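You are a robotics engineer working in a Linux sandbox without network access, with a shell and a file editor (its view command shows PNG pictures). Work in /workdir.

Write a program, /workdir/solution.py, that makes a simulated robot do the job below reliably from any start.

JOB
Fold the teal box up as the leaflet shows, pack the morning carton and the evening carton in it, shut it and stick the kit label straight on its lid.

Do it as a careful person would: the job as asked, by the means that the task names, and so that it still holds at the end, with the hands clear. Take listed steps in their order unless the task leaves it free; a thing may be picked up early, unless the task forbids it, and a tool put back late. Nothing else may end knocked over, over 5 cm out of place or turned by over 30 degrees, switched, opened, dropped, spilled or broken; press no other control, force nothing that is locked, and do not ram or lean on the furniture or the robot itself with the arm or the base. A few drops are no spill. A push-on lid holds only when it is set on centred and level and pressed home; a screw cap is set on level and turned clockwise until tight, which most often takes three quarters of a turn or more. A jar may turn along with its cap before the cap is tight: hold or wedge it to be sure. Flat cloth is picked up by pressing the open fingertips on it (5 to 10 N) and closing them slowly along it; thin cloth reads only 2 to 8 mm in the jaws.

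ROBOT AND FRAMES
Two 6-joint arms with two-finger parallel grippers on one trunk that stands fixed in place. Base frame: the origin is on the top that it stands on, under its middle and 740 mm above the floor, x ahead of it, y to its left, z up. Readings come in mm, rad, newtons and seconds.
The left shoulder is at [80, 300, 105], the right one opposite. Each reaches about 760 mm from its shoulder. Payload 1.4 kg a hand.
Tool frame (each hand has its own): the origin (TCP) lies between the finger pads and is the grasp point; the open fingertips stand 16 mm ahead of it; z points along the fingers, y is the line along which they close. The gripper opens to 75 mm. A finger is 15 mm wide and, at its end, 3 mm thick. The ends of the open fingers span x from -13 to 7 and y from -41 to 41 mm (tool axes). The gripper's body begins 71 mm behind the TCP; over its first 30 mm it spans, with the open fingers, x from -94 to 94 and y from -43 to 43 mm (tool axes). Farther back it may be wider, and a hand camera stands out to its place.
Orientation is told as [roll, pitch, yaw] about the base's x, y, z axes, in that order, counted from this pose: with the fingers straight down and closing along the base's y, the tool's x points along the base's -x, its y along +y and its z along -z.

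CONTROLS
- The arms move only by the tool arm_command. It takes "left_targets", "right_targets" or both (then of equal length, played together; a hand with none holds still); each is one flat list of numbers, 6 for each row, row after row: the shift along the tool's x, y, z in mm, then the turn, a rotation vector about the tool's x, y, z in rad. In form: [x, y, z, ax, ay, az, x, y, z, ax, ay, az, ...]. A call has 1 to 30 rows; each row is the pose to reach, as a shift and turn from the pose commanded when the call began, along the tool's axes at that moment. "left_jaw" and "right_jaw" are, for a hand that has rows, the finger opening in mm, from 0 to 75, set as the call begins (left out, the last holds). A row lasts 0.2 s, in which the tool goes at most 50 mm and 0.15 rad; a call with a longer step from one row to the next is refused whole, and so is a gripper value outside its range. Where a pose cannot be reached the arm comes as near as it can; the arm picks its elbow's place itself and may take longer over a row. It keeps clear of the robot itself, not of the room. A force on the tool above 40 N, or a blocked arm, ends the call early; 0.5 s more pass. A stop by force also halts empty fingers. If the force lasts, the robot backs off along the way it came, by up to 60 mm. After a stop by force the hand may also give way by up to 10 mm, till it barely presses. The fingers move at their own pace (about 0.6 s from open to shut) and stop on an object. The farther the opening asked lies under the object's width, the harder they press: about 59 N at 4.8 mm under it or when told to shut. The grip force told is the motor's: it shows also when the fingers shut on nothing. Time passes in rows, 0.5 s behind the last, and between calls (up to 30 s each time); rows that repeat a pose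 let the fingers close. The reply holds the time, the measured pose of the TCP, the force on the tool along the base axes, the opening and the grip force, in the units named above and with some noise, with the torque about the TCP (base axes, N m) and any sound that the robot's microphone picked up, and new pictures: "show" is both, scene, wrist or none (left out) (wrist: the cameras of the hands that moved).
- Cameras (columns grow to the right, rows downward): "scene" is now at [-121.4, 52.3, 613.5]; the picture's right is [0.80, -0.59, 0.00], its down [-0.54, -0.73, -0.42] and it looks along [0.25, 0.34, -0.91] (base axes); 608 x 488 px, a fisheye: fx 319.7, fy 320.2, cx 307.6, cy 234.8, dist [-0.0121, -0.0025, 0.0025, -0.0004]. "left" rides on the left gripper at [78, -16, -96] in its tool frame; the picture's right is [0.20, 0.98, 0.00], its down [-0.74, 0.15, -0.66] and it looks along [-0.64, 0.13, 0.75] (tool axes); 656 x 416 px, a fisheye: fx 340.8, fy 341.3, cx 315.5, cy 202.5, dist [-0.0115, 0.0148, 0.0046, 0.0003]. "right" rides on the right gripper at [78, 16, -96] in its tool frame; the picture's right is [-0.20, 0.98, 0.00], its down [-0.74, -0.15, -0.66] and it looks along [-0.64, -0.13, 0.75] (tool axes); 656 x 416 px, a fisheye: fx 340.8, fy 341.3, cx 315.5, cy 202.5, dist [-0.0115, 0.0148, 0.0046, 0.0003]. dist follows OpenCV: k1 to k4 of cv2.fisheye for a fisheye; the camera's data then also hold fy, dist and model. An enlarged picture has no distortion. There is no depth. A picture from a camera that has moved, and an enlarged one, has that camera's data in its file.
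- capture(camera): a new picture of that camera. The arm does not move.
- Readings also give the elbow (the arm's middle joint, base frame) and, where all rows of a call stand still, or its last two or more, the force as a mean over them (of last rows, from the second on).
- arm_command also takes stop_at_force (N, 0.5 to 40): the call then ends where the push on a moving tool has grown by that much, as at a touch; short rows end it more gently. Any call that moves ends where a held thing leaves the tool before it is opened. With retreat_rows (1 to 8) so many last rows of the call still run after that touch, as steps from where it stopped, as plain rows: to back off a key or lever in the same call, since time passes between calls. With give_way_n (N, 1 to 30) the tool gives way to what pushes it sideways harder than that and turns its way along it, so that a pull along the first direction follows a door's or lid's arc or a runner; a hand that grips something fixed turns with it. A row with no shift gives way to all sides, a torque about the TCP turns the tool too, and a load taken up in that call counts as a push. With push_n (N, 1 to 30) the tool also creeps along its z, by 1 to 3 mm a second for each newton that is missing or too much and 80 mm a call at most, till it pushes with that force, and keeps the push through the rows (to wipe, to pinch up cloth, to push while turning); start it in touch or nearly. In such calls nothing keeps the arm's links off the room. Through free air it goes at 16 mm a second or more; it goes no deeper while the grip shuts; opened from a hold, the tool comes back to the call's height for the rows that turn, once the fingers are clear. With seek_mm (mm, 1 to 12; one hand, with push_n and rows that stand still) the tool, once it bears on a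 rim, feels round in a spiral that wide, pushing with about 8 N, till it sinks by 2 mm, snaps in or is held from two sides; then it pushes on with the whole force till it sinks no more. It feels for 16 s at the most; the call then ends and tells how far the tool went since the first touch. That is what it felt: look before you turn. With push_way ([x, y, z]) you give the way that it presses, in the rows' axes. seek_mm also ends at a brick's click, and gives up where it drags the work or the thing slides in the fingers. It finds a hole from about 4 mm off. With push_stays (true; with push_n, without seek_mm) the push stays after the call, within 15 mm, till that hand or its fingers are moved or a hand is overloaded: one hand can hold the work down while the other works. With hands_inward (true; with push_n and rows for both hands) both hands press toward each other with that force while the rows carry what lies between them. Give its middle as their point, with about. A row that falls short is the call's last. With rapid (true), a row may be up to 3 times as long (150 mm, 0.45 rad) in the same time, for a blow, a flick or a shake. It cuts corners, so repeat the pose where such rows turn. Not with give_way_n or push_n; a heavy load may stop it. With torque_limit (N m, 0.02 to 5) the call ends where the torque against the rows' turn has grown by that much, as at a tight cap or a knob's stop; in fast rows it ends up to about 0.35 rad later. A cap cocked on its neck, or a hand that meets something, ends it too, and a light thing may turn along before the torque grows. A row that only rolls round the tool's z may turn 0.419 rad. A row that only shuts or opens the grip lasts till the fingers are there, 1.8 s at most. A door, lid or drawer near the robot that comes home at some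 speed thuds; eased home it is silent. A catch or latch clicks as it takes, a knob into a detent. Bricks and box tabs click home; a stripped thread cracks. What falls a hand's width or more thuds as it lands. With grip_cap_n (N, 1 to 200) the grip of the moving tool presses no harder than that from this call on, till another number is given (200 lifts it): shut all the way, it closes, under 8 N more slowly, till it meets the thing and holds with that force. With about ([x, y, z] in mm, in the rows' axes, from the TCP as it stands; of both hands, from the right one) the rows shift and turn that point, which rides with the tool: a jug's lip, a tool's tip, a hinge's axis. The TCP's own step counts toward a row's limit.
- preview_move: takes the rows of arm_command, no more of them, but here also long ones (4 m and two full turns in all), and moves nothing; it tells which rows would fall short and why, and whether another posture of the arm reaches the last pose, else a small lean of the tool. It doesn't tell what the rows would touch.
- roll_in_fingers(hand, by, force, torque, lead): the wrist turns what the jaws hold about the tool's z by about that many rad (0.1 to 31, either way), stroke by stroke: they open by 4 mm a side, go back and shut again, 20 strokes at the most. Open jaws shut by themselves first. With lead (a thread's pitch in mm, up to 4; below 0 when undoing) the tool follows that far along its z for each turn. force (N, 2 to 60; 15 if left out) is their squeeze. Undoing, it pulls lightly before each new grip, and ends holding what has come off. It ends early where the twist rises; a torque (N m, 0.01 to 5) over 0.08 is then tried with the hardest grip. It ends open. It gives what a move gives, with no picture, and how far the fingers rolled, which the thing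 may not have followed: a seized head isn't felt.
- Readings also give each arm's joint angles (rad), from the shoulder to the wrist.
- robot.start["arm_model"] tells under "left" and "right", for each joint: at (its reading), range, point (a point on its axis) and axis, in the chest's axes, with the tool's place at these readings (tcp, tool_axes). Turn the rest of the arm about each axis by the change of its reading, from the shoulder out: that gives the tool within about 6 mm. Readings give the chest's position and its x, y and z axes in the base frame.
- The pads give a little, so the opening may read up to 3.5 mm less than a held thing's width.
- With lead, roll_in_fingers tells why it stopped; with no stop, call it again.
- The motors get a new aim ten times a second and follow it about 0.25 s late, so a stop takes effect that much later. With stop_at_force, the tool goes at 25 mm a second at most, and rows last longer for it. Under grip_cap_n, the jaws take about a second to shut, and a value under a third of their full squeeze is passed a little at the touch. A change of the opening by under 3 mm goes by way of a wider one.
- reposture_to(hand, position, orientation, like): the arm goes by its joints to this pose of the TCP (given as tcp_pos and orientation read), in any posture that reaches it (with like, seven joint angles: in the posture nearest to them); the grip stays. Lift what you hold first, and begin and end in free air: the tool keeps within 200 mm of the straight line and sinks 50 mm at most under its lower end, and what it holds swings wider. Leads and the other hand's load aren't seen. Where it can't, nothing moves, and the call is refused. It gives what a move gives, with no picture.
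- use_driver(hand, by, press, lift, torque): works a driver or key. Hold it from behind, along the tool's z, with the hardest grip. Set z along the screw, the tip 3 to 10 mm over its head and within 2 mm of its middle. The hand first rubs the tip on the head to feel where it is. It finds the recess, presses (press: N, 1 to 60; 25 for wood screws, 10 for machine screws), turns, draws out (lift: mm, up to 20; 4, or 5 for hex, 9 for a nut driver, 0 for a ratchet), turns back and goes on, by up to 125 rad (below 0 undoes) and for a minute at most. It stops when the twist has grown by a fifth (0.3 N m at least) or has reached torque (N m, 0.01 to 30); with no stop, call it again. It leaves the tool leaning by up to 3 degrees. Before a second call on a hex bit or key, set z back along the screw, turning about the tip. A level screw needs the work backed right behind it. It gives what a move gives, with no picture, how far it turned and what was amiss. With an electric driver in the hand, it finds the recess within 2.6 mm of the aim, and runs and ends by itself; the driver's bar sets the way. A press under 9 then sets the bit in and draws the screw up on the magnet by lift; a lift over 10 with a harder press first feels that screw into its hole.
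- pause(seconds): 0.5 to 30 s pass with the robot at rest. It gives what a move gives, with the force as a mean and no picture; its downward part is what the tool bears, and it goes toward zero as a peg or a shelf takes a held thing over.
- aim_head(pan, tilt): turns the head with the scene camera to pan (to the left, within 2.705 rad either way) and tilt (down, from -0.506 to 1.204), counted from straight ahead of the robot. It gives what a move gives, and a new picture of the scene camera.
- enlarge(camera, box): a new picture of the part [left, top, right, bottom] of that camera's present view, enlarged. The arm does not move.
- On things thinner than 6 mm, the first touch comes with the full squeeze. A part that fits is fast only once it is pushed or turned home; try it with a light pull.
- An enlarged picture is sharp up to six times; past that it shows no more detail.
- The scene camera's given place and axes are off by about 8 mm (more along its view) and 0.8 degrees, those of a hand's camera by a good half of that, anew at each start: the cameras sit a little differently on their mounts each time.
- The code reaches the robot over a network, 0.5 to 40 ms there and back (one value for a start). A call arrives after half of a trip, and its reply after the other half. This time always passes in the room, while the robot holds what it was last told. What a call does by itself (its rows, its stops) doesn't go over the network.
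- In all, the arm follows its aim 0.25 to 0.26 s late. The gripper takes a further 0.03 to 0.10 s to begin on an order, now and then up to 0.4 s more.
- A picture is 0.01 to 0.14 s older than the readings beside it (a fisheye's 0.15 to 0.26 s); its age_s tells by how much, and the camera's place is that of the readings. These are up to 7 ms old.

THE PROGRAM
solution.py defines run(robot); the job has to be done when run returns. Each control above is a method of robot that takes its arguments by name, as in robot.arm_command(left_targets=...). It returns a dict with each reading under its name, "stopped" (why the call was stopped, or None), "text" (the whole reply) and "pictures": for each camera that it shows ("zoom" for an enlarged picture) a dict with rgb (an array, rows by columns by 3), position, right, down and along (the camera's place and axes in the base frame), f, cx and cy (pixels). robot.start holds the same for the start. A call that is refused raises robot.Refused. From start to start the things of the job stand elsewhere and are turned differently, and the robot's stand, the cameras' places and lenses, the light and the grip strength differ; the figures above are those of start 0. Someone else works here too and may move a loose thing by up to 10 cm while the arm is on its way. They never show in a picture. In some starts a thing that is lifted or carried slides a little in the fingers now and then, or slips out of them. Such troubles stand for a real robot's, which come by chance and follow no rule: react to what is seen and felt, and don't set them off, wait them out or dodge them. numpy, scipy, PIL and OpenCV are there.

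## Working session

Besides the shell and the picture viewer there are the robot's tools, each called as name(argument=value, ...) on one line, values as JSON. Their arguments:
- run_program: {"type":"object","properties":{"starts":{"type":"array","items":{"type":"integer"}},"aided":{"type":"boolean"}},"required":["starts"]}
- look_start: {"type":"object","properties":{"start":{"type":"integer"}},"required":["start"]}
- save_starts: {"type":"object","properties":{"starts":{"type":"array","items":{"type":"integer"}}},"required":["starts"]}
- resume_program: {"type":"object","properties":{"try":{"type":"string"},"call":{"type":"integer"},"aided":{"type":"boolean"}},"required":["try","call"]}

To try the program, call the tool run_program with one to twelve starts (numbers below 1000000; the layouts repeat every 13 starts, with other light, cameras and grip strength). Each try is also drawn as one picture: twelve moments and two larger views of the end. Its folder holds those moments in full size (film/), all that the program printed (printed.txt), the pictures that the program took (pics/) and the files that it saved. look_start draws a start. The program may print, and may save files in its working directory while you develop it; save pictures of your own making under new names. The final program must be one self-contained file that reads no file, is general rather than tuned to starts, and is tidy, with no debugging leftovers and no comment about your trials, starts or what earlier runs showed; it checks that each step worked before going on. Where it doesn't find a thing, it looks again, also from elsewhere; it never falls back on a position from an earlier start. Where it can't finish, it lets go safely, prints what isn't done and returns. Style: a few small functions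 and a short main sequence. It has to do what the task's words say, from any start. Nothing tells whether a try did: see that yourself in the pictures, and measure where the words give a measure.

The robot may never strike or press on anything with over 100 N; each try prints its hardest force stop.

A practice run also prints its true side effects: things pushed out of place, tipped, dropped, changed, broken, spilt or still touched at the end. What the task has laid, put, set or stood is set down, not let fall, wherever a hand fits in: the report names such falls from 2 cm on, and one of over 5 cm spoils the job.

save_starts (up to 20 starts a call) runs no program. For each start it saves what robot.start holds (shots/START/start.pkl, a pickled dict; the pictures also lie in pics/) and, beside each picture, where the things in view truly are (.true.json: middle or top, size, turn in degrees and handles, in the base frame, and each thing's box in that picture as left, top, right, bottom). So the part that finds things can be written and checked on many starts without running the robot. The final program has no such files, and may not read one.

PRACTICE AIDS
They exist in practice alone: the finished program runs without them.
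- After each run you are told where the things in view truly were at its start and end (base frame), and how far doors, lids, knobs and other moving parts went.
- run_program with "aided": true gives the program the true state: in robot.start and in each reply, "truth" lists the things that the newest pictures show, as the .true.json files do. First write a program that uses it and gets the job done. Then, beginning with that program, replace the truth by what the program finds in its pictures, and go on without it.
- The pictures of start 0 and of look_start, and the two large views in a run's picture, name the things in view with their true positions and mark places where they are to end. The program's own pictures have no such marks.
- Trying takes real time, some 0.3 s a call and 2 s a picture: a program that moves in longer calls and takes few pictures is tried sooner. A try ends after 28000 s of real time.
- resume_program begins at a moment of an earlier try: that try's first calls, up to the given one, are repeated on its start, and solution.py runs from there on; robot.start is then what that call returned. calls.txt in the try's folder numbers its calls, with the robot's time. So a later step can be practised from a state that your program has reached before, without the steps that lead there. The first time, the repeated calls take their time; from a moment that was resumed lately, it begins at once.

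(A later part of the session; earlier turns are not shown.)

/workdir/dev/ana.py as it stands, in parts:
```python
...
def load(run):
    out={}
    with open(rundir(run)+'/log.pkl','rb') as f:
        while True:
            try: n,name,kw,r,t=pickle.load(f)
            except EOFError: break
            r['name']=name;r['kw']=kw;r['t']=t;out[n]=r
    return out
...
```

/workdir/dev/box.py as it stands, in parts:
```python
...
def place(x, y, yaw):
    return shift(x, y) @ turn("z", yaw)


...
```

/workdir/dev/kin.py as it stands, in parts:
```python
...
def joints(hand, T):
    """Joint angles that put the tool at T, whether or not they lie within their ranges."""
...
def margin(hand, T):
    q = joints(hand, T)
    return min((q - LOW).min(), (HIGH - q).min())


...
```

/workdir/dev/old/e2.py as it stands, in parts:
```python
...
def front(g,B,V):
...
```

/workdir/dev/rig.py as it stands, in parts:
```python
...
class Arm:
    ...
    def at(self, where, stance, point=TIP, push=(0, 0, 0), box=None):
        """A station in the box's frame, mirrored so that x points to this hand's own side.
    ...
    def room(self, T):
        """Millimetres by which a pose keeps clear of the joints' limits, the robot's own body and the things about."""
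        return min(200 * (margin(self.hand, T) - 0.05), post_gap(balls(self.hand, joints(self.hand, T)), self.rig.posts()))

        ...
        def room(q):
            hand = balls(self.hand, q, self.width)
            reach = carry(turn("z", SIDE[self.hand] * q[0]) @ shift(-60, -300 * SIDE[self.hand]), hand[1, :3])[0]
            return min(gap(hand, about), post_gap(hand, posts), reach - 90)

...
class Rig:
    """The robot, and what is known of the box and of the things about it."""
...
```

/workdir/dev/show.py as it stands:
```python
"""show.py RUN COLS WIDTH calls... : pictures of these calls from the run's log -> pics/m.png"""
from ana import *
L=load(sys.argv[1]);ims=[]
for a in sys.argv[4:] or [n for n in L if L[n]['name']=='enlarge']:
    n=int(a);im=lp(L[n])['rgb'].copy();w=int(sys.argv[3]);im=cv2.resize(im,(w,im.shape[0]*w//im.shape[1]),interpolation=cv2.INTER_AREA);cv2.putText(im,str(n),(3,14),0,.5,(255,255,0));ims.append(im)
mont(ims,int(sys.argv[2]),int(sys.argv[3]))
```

resume_program(try="028_start10", call=179, aided=true)

```text
start 10: the program ran to its end; ended at 452 s after 41 calls; force stops 0; side effects: tk box front is still touched; picture: runs/030_start10/film.png
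truly, at the start (base frame, mm): teal box middle [262.0, -20.0, 2.0], turned 93.0 degrees; morning carton middle [205.0, -449.0, 9.0], turned 78.0 degrees; teal box inside top [258.0, -20.0, 3.0], turned 93.0 degrees; evening carton middle [261.0, -321.0, 9.0], turned 141.0 degrees; kit label middle [266.0, 375.0, 75.0], turned 127.0 degrees; label feeder middle [234.0, 351.0, 38.0], turned 127.0 degrees; teal box left inner wall middle [273.0, -202.0, 2.0], turned to -0.0 degrees (shut 90.0, open 0.0); teal box left wall top middle [271.0, -170.0, 2.0], turned to -0.0 degrees (shut 90.0, open 0.0); teal box left front ear middle [348.0, -122.0, 2.0], turned to -0.0 degrees (shut 90.0, open 0.0); teal box right inner wall middle [251.0, 163.0, 2.0], turned to -0.0 degrees (shut 90.0, open 0.0); teal box left outer wall middle [269.0, -138.0, 2.0], turned to -0.0 degrees (shut 90.0, open 0.0); teal box right front ear middle [335.0, 92.0, 2.0], turned to -0.0 degrees (shut 90.0, open 0.0); teal box right wall top middle [253.0, 131.0, 2.0], turned to -0.0 degrees (shut 90.0, open 0.0); teal box right outer wall middle [255.0, 98.0, 2.0], turned to -0.0 degrees (shut 90.0, open 0.0); teal box left back ear middle [189.0, -132.0, 2.0], turned to 0.0 degrees (shut 90.0, open 0.0); teal box front wall middle [342.0, -15.0, 2.0], turned to 0.0 degrees (shut 90.0, open 0.0)
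truly, at the end (base frame, mm): teal box middle [251.0, -1.0, 2.0], turned -89.0 degrees; morning carton middle [205.0, -449.0, 9.0], turned 78.0 degrees; teal box inside top [255.0, 0.0, 3.0], turned -89.0 degrees; evening carton middle [261.0, -321.0, 9.0], turned 141.0 degrees; kit label middle [266.0, 375.0, 75.0], turned 127.0 degrees; teal box left front ear middle [198.0, 106.0, 30.0], turned to 0.0 degrees (shut 90.0, open 0.0); teal box front wall middle [200.0, -1.0, 31.0], turned to 90.6 degrees (shut 90.0, open 0.0); teal box left outer wall middle [250.0, 117.0, 2.0], turned to 0.5 degrees (shut 90.0, open 0.0); teal box left wall top middle [249.0, 150.0, 2.0], turned to 0.4 degrees (shut 90.0, open 0.0); teal box left back ear middle [307.0, 108.0, 29.0], turned to -1.2 degrees (shut 90.0, open 0.0); teal box back wall middle [308.0, 0.0, 31.0], turned to 78.7 degrees (shut 90.0, open 0.0); teal box left inner wall middle [249.0, 182.0, 3.0], turned to 0.1 degrees (shut 90.0, open 0.0); teal box left lid wing middle [322.0, 99.0, 109.0], turned to 0.1 degrees (shut 90.0, open 0.0); teal box lid middle [323.0, 0.0, 109.0], turned to 1.1 degrees (shut 90.0, open 0.0); teal box right front ear middle [224.0, -86.0, 29.0], turned to 89.5 degrees (shut 90.0, open 0.0); teal box right inner wall middle [252.0, -98.0, 64.0], turned to 70.6 degrees (shut 90.0, open 0.0)
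truly, parts that move: teal box left inner wall turns from 90 (shut) to 0 (open) degrees: -0 at the start, -0 to 0.1 on the way, 0.1 at the end; teal box left wall top turns from 90 (shut) to 0 (open) degrees: -0 at the start, -0 to 0.4 on the way, 0.4 at the end; teal box left front ear turns from 90 (shut) to 0 (open) degrees: -0 at the start, -0 to -0 on the way, 0 at the end; teal box right inner wall turns from 90 (shut) to 0 (open) degrees: -0 at the start, -0 to 119.5 on the way, 70.6 at the end; teal box left outer wall turns from 90 (shut) to 0 (open) degrees: -0 at the start, -0 to 0.8 on the way, 0.5 at the end; teal box right front ear turns from 90 (shut) to 0 (open) degrees: -0 at the start, -0 to 89.9 on the way, 89.5 at the end; teal box right wall top turns from 90 (shut) to 0 (open) degrees: -0 at the start, -0 to 76.5 on the way, 38.6 at the end; teal box right outer wall turns from 90 (shut) to 0 (open) degrees: -0 at the start, -0 to 90.4 on the way, 51.9 at the end
```

```bash
cd /workdir/dev; cat ../runs/030*/out.txt; python3 show.py 030 2 450
```

```text
=== call 179 t=368.2 next: side1
[186] raised  box[251,2,2]-89/0 B66 F90 rFE90 rO46
[187] located B(253.0 -1.0 -89.6) B66 F90 rBE88 rFE90 rO46 | box[251,2,2]-89/0 B66 F90 rFE90 rO46
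[190] swept 76 [-0.9 -0.9  0.5] r:(110.7 90.6 115.5) e(0.7 1.1 -0.8) F(0.0 -0.6 0.1) w0.1  box[251,2,2]-89/0 F90 rBE83
[191] swept 83 [-1.2 -0.1  0.9] r:(110.7 72.7 119.3) e(1.6 0.1 -0.6) F(-0.3 -0.4 -0.0) w0.1  box[251,2,2]-89/0 B85 F90 rBE83
[192] swept 89 [-1.7 -0.6  1.2] r:(110.7 57.7 120.5) e(2.0 0.6 -0.9) F(-1.1 -0.2 -1.7) w0.1  box[251,2,2]-89/0 F90 rBE85 rW3
[193] swept 96 [-1.9 -1.5  1.2] r:(110.7 43.9 120.8) e(2.4 1.5 -0.7) F(-1.4 -0.2 -1.9) w0.1  box[251,2,2]-89/0 F91 lid4 rBE88 rW6
[194] held r:(110.8 43.9 120.7) e(2.5 1.5 -0.8) F(-1.4 -0.2 -2.0) w0.1  box[251,2,2]-89/0 F91 lid4 rBE88 rW6
[196] released  box[251,2,2]-89/0 B79 F90
[198] risen  box[251,2,2]-89/0 F90 rBE89 rFE90 rI3 rO89 rT4
[199] 200  box[251,2,2]-89/0 B78 F91 rBE88 rFE90 rI36 rO87 rT76
[200] 262  box[251,2,2]-89/0 F91 rBE89 rFE90 rI89 rO89 rT69
[204] hard r:(86.9 -11.2 21.3) e(2.1 0.8 -2.7) F(0.2 -1.3 3.2) w8.2  box[251,0,2]-89/0 B79 F91 rBE90 rFE90 rI117 rO90 rT63
[205] eased r:(86.6 -10.9 21.3) e(1.8 1.1 -2.7) F(0.4 -1.5 3.7) w24.7  box[251,0,2]-89/0 B80 F91 rBE89 rFE90 rI111 rO90 rT58
[206] hard r:(87.3 -10.7 21.2) e(2.5 1.3 -2.8) F(0.3 -1.6 3.9) w8.1  box[251,0,2]-89/0 B80 F91 rBE90 rFE90 rI119 rO90 rT61
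[207] eased r:(86.7 -10.7 21.3) e(1.9 1.3 -2.7) F(0.4 -1.6 3.8) w24.4  box[251,0,2]-89/0 B80 F91 rBE89 rFE90 rI112 rO90 rT58
[208] hard r:(87.1 -10.6 21.4) e(2.3 1.4 -2.6) F(0.2 -1.5 3.2) w8.4  box[251,0,2]-89/0 B80 F91 rBE90 rFE90 rI120 rO90 rT60
[209] eased r:(86.8 -10.5 21.3) e(2.0 1.5 -2.7) F(0.3 -1.5 3.4) w24.3  box[251,0,2]-89/0 B80 F91 rBE89 rFE90 rI111 rO90 rT58
[210] hard r:(87.2 -10.3 21.5) e(2.4 1.7 -2.5) F(0.2 -1.4 2.9) w8.0  box[251,0,2]-89/0 B80 F91 rBE90 rFE90 rI119 rO90 rT60
[211] eased r:(85.7 -10.1 21.6) e(0.9 1.9 -2.4) F(0.5 -1.7 3.6) w24.3  box[251,0,2]-89/0 B80 F91 rBE89 rFE90 rI110 rO90 rT58
[212] hard r:(87.4 -10.7 21.4) e(2.6 1.3 -2.6) F(0.2 -1.4 3.1) w8.3  box[251,0,2]-89/0 B80 F91 rBE90 rFE90 rI119 rO90 rT61
[213] eased r:(85.6 -9.8 21.6) e(0.8 2.2 -2.4) F(0.6 -1.8 4.1) w24.2  box[251,0,2]-89/0 B80 F91 rBE89 rFE90 rI109 rO90 rT58
[214] hard r:(87.7 -9.7 21.4) e(2.9 2.3 -2.6) F(0.2 -1.8 3.8) w8.1  box[251,0,2]-89/0 B80 F91 rBE90 rFE90 rI118 rO90 rT61
[215] eased r:(87.0 -9.8 21.3) e(2.2 2.2 -2.7) F(0.4 -1.9 4.5) w24.3  box[251,0,2]-89/0 B80 F91 rBE89 rFE90 rI110 rO90 rT59
[219] located B(253.0 -4.0 -89.6) B79 F91 rBE88 rFE90 rI71 rO46 | box[251,-1,2]-89/0 B79 F91 rFE90 rI71
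=== call 220 t=452.3 next: end
```

```bash
cd /workdir/dev
python3 - <<'E'
from rig import *
import pickle
np.set_printoptions(precision=2,suppress=True,linewidth=200)
class R: start=pickle.load(open('/workdir/shots/10/start.pkl','rb'))
rig=Rig(R);a=rig.arms['left']
for x,y in ((250,0),(250,130),(230,230),(250,-80)):
  for yaw in (-120,-105,-90,-75):
    rig.box=place(x,y,np.radians(yaw))
    for st in ((47,0,-90),):
        T=a.at((25,0,57),st,(-5,0,16))[0];print(x,y,yaw,st,joints('left',T),round(margin('left',T),2),round(a.room(T)))
E
```

```text
250 0 -120 (47, 0, -90) [0.46 0.32 2.03 0.86 0.75 1.48] 0.58 37
250 0 -105 (47, 0, -90) [0.47 0.09 2.33 0.51 0.77 1.87] 0.19 27
250 0 -90 (47, 0, -90) [ 0.54 -0.14  2.58  0.19  0.89  2.3 ] -0.24 -58
250 0 -75 (47, 0, -90) [ 0.71 -0.34  2.77 -0.01  1.14  2.7 ] -0.64 -139
250 130 -120 (47, 0, -90) [0.03 0.32 2.06 1.23 0.87 0.91] 0.31 37
250 130 -105 (47, 0, -90) [-0.04  0.12  2.29  1.03  0.8   1.15] 0.51 37
250 130 -90 (47, 0, -90) [-0.08 -0.12  2.53  0.82  0.75  1.46] 0.53 37
250 130 -75 (47, 0, -90) [-0.06 -0.46  2.75  0.64  0.77  1.86] 0.2 20
230 230 -120 (47, 0, -90) [-0.33  0.37  2.04  1.42  1.07  0.54] 0.12 14
230 230 -105 (47, 0, -90) [-0.46  0.24  2.2   1.32  0.99  0.66] 0.22 33
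230 230 -90 (47, 0, -90) [-0.59  0.08  2.37  1.23  0.92  0.79] 0.31 37
230 230 -75 (47, 0, -90) [-0.73 -0.11  2.55  1.15  0.86  0.94] 0.38 15
250 -80 -120 (47, 0, -90) [0.66 0.41 1.9  0.68 0.76 1.77] 0.29 37
250 -80 -105 (47, 0, -90) [0.7  0.2  2.21 0.3  0.85 2.18] -0.12 -33
250 -80 -90 (47, 0, -90) [0.8  0.04 2.45 0.   1.04 2.56] -0.5 -109
250 -80 -75 (47, 0, -90) [ 0.96 -0.07  2.58 -0.16  1.32  2.9 ] -0.84 -177
```

```bash
cd /workdir; ls; ls dev runs; wc -l dev/*.py
```

```text
dev
pics
runs
shots
solution.py
start0
dev:
__pycache__
ana.py
box.py
cal.py
cal_10.pkl
cal_23.pkl
e1.py
e2.py
fake.py
fold.py
geo.py
kin.py
lab.py
lay.py
main.py
mont.py
old
rig.py
rig0.py
saves
see.py
show.py
t1.py
t2.py
t3.py
use.sh

runs:
002_start4
003_start10
004_start10
005_start10
005_start23
006_start10
007_start10
008_start10
009_start10
009_start23
010_start10
010_start23
011_start10
011_start23
012_start0
012_start10
013_start0
013_start10
013_start4
013_start8
014_start10
015_start0
015_start10
015_start4
015_start8
016_start4
017_start0
017_start10
017_start4
017_start8
018_start10
019_start10
020_start10
021_start10
022_start10
023_start10
024_start10
025_start10
026_start10
027_start10
028_start10
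029_start10
030_start10
   40 dev/ana.py
   69 dev/box.py
   55 dev/cal.py
   15 dev/e1.py
   31 dev/e2.py
   72 dev/fake.py
  260 dev/fold.py
   56 dev/geo.py
  117 dev/kin.py
   71 dev/lab.py
  136 dev/lay.py
   11 dev/main.py
   26 dev/mont.py
  218 dev/rig.py
   28 dev/rig0.py
  145 dev/see.py
    6 dev/show.py
   20 dev/t1.py
   19 dev/t2.py
   15 dev/t3.py
 1410 total
```

```bash
cd /workdir; cat dev/box.py dev/rig.py
```

```text
from kin import *

CARD = 3.0
# Panels of the flat blank: parent, direction from the crease, distance of the crease, corners counter-clockwise.
# The box's x points to its right, its y to the lid. Middle panels give their right half alone.
MIDDLE_PANELS = {
    "base": (None, (0, 1), 0, [(88.2, -51.5), (88.2, 51.5)]),
    "front": ("base", (0, -1), 51.5, [(85, -110.3), (85, -51.5)]),
    "back": ("base", (0, 1), 51.5, [(85, 51.5), (85, 110.5)]),
    "lid": ("back", (0, 1), 110.5, [(76.6, 110.5), (76.6, 210)]),
    "tuck": ("lid", (0, 1), 210, [(72.8, 210), (72.8, 242.5), (71.2, 250), (66.8, 256.4), (60.4, 260.7), (52.8, 262.3)]),
}
SIDE_PANELS = {
    "outer": ("base", 88.2, [(88.2, -53), (147.3, -53), (147.3, 53), (88.2, 53)]),
    "top": ("outer", 147.3, [(147.3, -49), (154.1, -48.6), (154.1, 48.6), (147.3, 49)]),
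    "inner": ("top", 154.1, [(154.1, -48.6), (210.5, -45.7), (210.5, 45.7), (154.1, 48.6)]),
    "front ear": ("front", 85, [(85, -108), (107, -106.7), (131.1, -92.5), (131.1, -58.5), (127.5, -54.8), (85, -54.8)]),
    "back ear": ("back", 85, [(85, 54.8), (127.5, 54.8), (131.1, 58.5), (131.1, 92.5), (107, 106.7), (85, 108)]),
    "wing": ("lid", 76.6, [(76.6, 112.5), (84, 113.3), (92, 117), (102, 124), (111, 133), (120, 144), (127, 155.3),
                           (127, 186), (76.6, 203.5)]),
}


def list_panels():
    panels = {name: (parent, way, at, half + [(-x, y) for x, y in half[::-1]])
              for name, (parent, way, at, half) in MIDDLE_PANELS.items()}
    for side, s in (("right", 1), ("left", -1)):
        for name, (parent, at, corners) in SIDE_PANELS.items():
            parent = f"{side} {parent}" if parent in SIDE_PANELS else parent
            panels[f"{side} {name}"] = (parent, (s, 0), at, [(s * x, y) for x, y in corners[::s]])
    return panels


def list_rims(step=5.0):
    """Points along all panels' edges: the panel's number, the point and the edge's direction."""
    rims = []
    for number, (*_, corners) in enumerate(PANELS.values()):
        ring = np.c_[corners, np.zeros(len(corners))]
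        for a, b in zip(ring, np.roll(ring, -1, 0)):
            n = max(1, int(np.linalg.norm(b - a) / step))
            rims += [(number, a + t * (b - a), unit(b - a) * (t > 0)) for t in np.r_[0, (np.arange(n) + 0.5) / n]]
    return [np.array(column) for column in zip(*rims)]


PANELS = list_panels()
RIM_PANEL, RIM_POINT, RIM_WAY = list_rims()


def panel_frames(folds):
    """Where each panel's flat coordinates have gone, given the creases' angles in degrees."""
    frames = {}
    for name, (parent, (dx, dy), at, _) in PANELS.items():
        crease, angle = shift(dx * at, dy * at, CARD / 2), np.radians(folds.get(name, 0))
        bend = turn("x", dy * angle) if dy else turn("y", -dx * angle)
        frames[name] = frames.get(parent, np.eye(4)) @ crease @ bend @ inverse(crease)
    return frames


def folded(folds, panels, points):
    frames = np.array(list(panel_frames(folds).values()))[panels]
    return np.einsum("nij,nj->ni", frames[:, :3, :3], points) + frames[:, :3, 3]


def place(x, y, yaw):
    return shift(x, y) @ turn("z", yaw)


def place_of(T):
    return np.array([T[0, 3], T[1, 3], np.arctan2(T[1, 0], T[0, 0])])
from cal import *

FRICTION = np.array([0.003, 0.0105, 0.010, 0.005, 0.007, 0.006])
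STIFFNESS = np.array([80.0, 80.0, 80.0, 10.0, 10.0, 10.0])
PARKED = np.array([-0.3, -0.3, 1.75, 1.1, 1.57, 0.0])
UPRIGHT = aim([0, 0, 0], [0, 0, -1], [0, -1, 0])
TIP, CORNER = (0.5, 0.0, 16.0), (5.8, 0.0, 16.0)
# Balls that cover fingers, wrist, camera, gripper and arm: link, middle and radius.
BALLS = [(4, (-18, 0, -28), 26), (3, (0, 0, 0), 44), (2, (74, 0, 62), 44), (2, (15, 0, 20), 50), (4, (87, -18, -108), 21),
         (4, (-44, 0, -115), 36), *((4, (x, y, -74), 29) for x in (-77, -11) for y in (-25, 25)),
         *((1, (x, 0, 60), 40) for x in (60, 105, 150, 195)), (1, (0, 0, 0), 55), (0, (0, 0, 205), 42)]


class Trouble(Exception):
    pass


def balls(hand, q, jaw=None):
    """The balls' middles and radii; given the jaw's opening, with two more round the fingertips."""
    frames, tips = links(hand, q), [] if jaw is None else [(4, (-3, s * jaw / 2, 3), 14) for s in (1, -1)]
    return np.array([[*carry(frames[i], np.multiply(c, [1, SIDE[hand], 1])), r] for i, c, r in BALLS + tips])


def gap(a, b):
    return (np.linalg.norm(a[:, None, :3] - b[:, :3], axis=2) - a[:, None, 3] - b[:, 3]).min()


def post_gap(a, posts):
    aside = np.linalg.norm(a[:, None, :2] - posts[:, :2], axis=2) - posts[:, 2]
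    return (np.maximum(aside, a[:, None, 2] - posts[:, 3]) - a[:, None, 3]).min()


class Arm:
    """One arm, led through stations: true poses, each with the force that the fingertips are to exert there."""

    def __init__(self, rig, hand):
        self.rig, self.hand, self.side, self.errors = rig, hand, -SIDE[hand], ERROR_MEAN
        self.hear(rig.state)
        self.restart(self.read, lost=True)

    def restart(self, sent, lost):
        self.sent, self.wanted, self.lost = sent, joints(self.hand, sent), lost
        self.drag, self.push = np.zeros(6), np.zeros(3)

    def hear(self, state):
        self.read = rpy_pose(state[self.hand + "_tcp_pos"], state[self.hand + "_orientation"])
        self.q, self.width = joints(self.hand, self.read), state[self.hand + "_gripper_width"]

    @property
    def other(self):
        return self.rig.arms["left" if self.hand == "right" else "right"]

    @property
    def strain(self):
        return joints(self.hand, self.sent) - FRICTION * self.drag - self.q

    @property
    def pose(self):
        torques = gravity_torques(self.hand, self.q) - (STIFFNESS * self.strain)[1:5]
        return true_pose(self.hand, self.errors, self.q, torques)

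    @property
    def goal(self):
        return true_pose(self.hand, self.errors, self.wanted)

    @property
    def felt(self):
        """The force that the fingertips exert, told by how far the soft joints give way."""
        levers = 1e-3 * jacobian(self.hand, self.q, carry(self.read, TIP))[:3] / (STIFFNESS * FRICTION)
        return np.linalg.lstsq(levers.T, self.strain / FRICTION, rcond=None)[0]

    def at(self, where, stance, point=TIP, push=(0, 0, 0), box=None):
        """A station in the box's frame, mirrored so that x points to this hand's own side.

        The stance gives in degrees the hand's lean outward, its lean to the front and its spin from the front outward.
        """
        mirror, (out, front, spin) = np.array([self.side, 1, 1]), np.radians(stance)
        T = shift(*mirror * where) @ turn("y", self.side * out) @ turn("x", front) @ turn("z", self.side * spin)
        box = self.rig.box if box is None else box
        return box @ T @ UPRIGHT @ shift(*-mirror[[1, 0, 2]] * point), box[:3, :3] @ (mirror * push)

    def where(self, point=TIP, pose=None):
        mirror = np.array([self.side, 1, 1])
        return mirror * carry(inverse(self.rig.box) @ (self.pose if pose is None else pose), mirror[[1, 0, 2]] * point)

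    def lag(self, station):
        """How far the fingers have given way sideways from a station, in the axes that stations are given in."""
        behind = (inverse(self.pose) @ station[0])[:2, 3]
        return [self.side, 1, 1] * (self.rig.box[:3, :3].T @ self.pose[:3, :2] @ behind)

    def room(self, T):
        """Millimetres by which a pose keeps clear of the joints' limits, the robot's own body and the things about."""
        return min(200 * (margin(self.hand, T) - 0.05), post_gap(balls(self.hand, joints(self.hand, T)), self.rig.posts()))

    def solve(self, T):
        q = joints(self.hand, T)
        for _ in range(4):
            q = joints(self.hand, T @ inverse(true_pose(self.hand, self.errors, q)) @ forward(self.hand, q))
        return np.clip(q, LOW + 0.03, HIGH - 0.03)

    def rows(self, path):
        """Rows that lead by as much as the joints' friction and the force will hold the arm back."""
        begin, rows = inverse(self.sent), []
        for T, push in path:
            q = self.solve(T)
            self.drag = np.clip(self.drag + 3 * (q - self.wanted) / FRICTION, -1, 1)
            lead = 1e-3 * push @ jacobian(self.hand, q, carry(forward(self.hand, q), TIP))[:3] / STIFFNESS
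            self.wanted, self.push = q, push
            self.sent = forward(self.hand, np.clip(q + lead + FRICTION * self.drag, LOW + 0.015, HIGH - 0.015))
            rows += to_row(begin @ self.sent).tolist()
        return rows

    def way(self, stations, step=25.0):
        path = [(self.goal, self.push)]
        for station in stations:
            T, push = station if isinstance(station, tuple) else (station, np.zeros(3))
            last, pushed = path[-1]
            poses = between(last, T, step, 0.085, np.linalg.norm(push - pushed) / 2.5)
            path += [(P, pushed + (push - pushed) * (i + 1) / len(poses)) for i, P in enumerate(poses)]
        return path[1:]

    def move(self, *stations, jaw=None, step=25.0, rest=0, **options):
        path = self.way(stations, step)
        self.rig.play({self: path + path[-1:] * rest}, jaw, **options)

    def rise(self, height, **options):
        self.move(self.goal, shift(z=height) @ self.goal, **options)

    def route(self, end):
        """Joint angles by which the arm gets to the end with the most room, straight or by way of two more postures."""
        about = [balls(self.other.hand, self.other.q, self.other.width)]
        if self.rig.box is not None:
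            about.append(np.pad(carry(self.rig.box, folded(self.rig.folds, RIM_PANEL, RIM_POINT)[::3]), [(0, 0), (0, 1)]))
        about, posts, chance = np.concatenate(about), self.rig.posts(), np.random.default_rng(0)

        def room(q):
            hand = balls(self.hand, q, self.width)
            reach = carry(turn("z", SIDE[self.hand] * q[0]) @ shift(-60, -300 * SIDE[self.hand]), hand[1, :3])[0]
            return min(gap(hand, about), post_gap(hand, posts), reach - 90)

        def shortfall(stops):
            way = np.concatenate([np.linspace(a, b, 3 + int(8 * np.abs(b - a).max()))[1:] for a, b in zip(stops, stops[1:])])
            needed = np.minimum((np.abs(way[:, None] - stops[[0, -1]]).max(2) * 40 + ends).min(1), 25)
            return np.linalg.norm(np.maximum(needed - [room(q) for q in way], 0), 4)

        stops, ends = np.linspace(self.wanted, end, 4), [room(self.wanted) - 3, room(end) - 3]
        least, spare = shortfall(stops), np.array([0.1, 0.1, 0.1, 0.1, 0.5, 0.1])
        for size in np.resize([0.1, 0.2, 0.4], 300):
            if least < 3:
                break
            change = size * (chance.normal(0, 0.6, 6) + chance.uniform(0, 2, 6) * (PARKED - stops[1:3].mean(0)))
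            other = stops.copy()
            other[1:3] = np.clip(stops[1:3] + chance.uniform(0, 1, (2, 1)) * change, LOW + spare, HIGH - spare)
            if (short := shortfall(other)) < least:
                stops, least = other, short
        if least > 25:
            raise Trouble(f"the {self.hand} arm finds no free way")
        return stops

    def travel(self, station, jaw=None):
        """Goes through free air to a station, joint by joint."""
        if self.lost:
            T = shift(z=5) @ self.read
            self.rig.call("reposture_to", hand=self.hand, position=T[:3, 3].tolist(), orientation=pose_rpy(T).tolist())
            self.restart(T, lost=False)
        stops, path = self.route(self.solve(station[0] if isinstance(station, tuple) else station)), []
        for a, b in zip(stops, stops[1:]):
            fine = [forward(self.hand, q) for q in np.linspace(a, b, 13)]
            steps = np.array([to_row(inverse(A) @ B) for A, B in zip(fine, fine[1:])]).reshape(-1, 2, 3)
            n = int(12 * (np.linalg.norm(steps, axis=2) / [36, 0.095]).max()) + 2
            path += [(true_pose(self.hand, self.errors, q), np.zeros(3)) for q in np.linspace(a, b, n)[1:]]
        self.rig.play({self: path}, jaw)

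    def park(self):
        self.travel(forward(self.hand, PARKED))

    def look(self):
        self.rig.call("pause", seconds=0.5)
        view = View(self.rig.robot.capture(camera=self.hand)["pictures"][self.hand])
        view.pose = self.pose @ mount(self.hand) @ from_row(self.errors[16:])
        return view


class Rig:
    """The robot, and what is known of the box and of the things about it."""

    def __init__(self, robot):
        self.robot, self.state = robot, robot.start
        self.arms = {hand: Arm(self, hand) for hand in SIDE}
        self.box, self.folds, self.things = None, {}, {}

    def call(self, control, **arguments):
        self.state = getattr(self.robot, control)(**arguments)
        for arm in self.arms.values():
            arm.hear(self.state)
        return self.state

    def posts(self):
        """Upright cylinders round the table, the robot's fixed parts and the things: x, y, radius and height."""
        fixed = [(0, 0, 2000, 0), (60, 300, 78, 180), (60, -300, 78, 180), (0, 0, 35, 900), (0, 0, 55, 50)]
        return np.array(fixed + [(*T[:2, 3], *((80, 76) if name == "feeder" else (48, 18))) for name, T in self.things.items()])

    def play(self, paths, jaw=None, **options):
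        n = max(len(path) for path in paths.values())
        for i in range(0, n, 30):
            order = dict(options)
            for arm, path in paths.items():
                order[arm.hand + "_targets"] = arm.rows((path + path[-1:] * n)[i:min(i + 30, n)])
                if jaw is not None and i == 0:
                    order[arm.hand + "_jaw"] = float(jaw)
            self.call("arm_command", **order)
            if self.state["stopped"] or "out of reach" in self.state["text"]:
                for arm in self.arms.values():
                    arm.restart(arm.read, lost=True)
                raise Trouble(self.state["stopped"] or "a pose was out of reach")

    def together(self, stations, jaw=None, step=25.0):
        self.play({arm: arm.way(stations(arm), step) for arm in self.arms.values()}, jaw)
```

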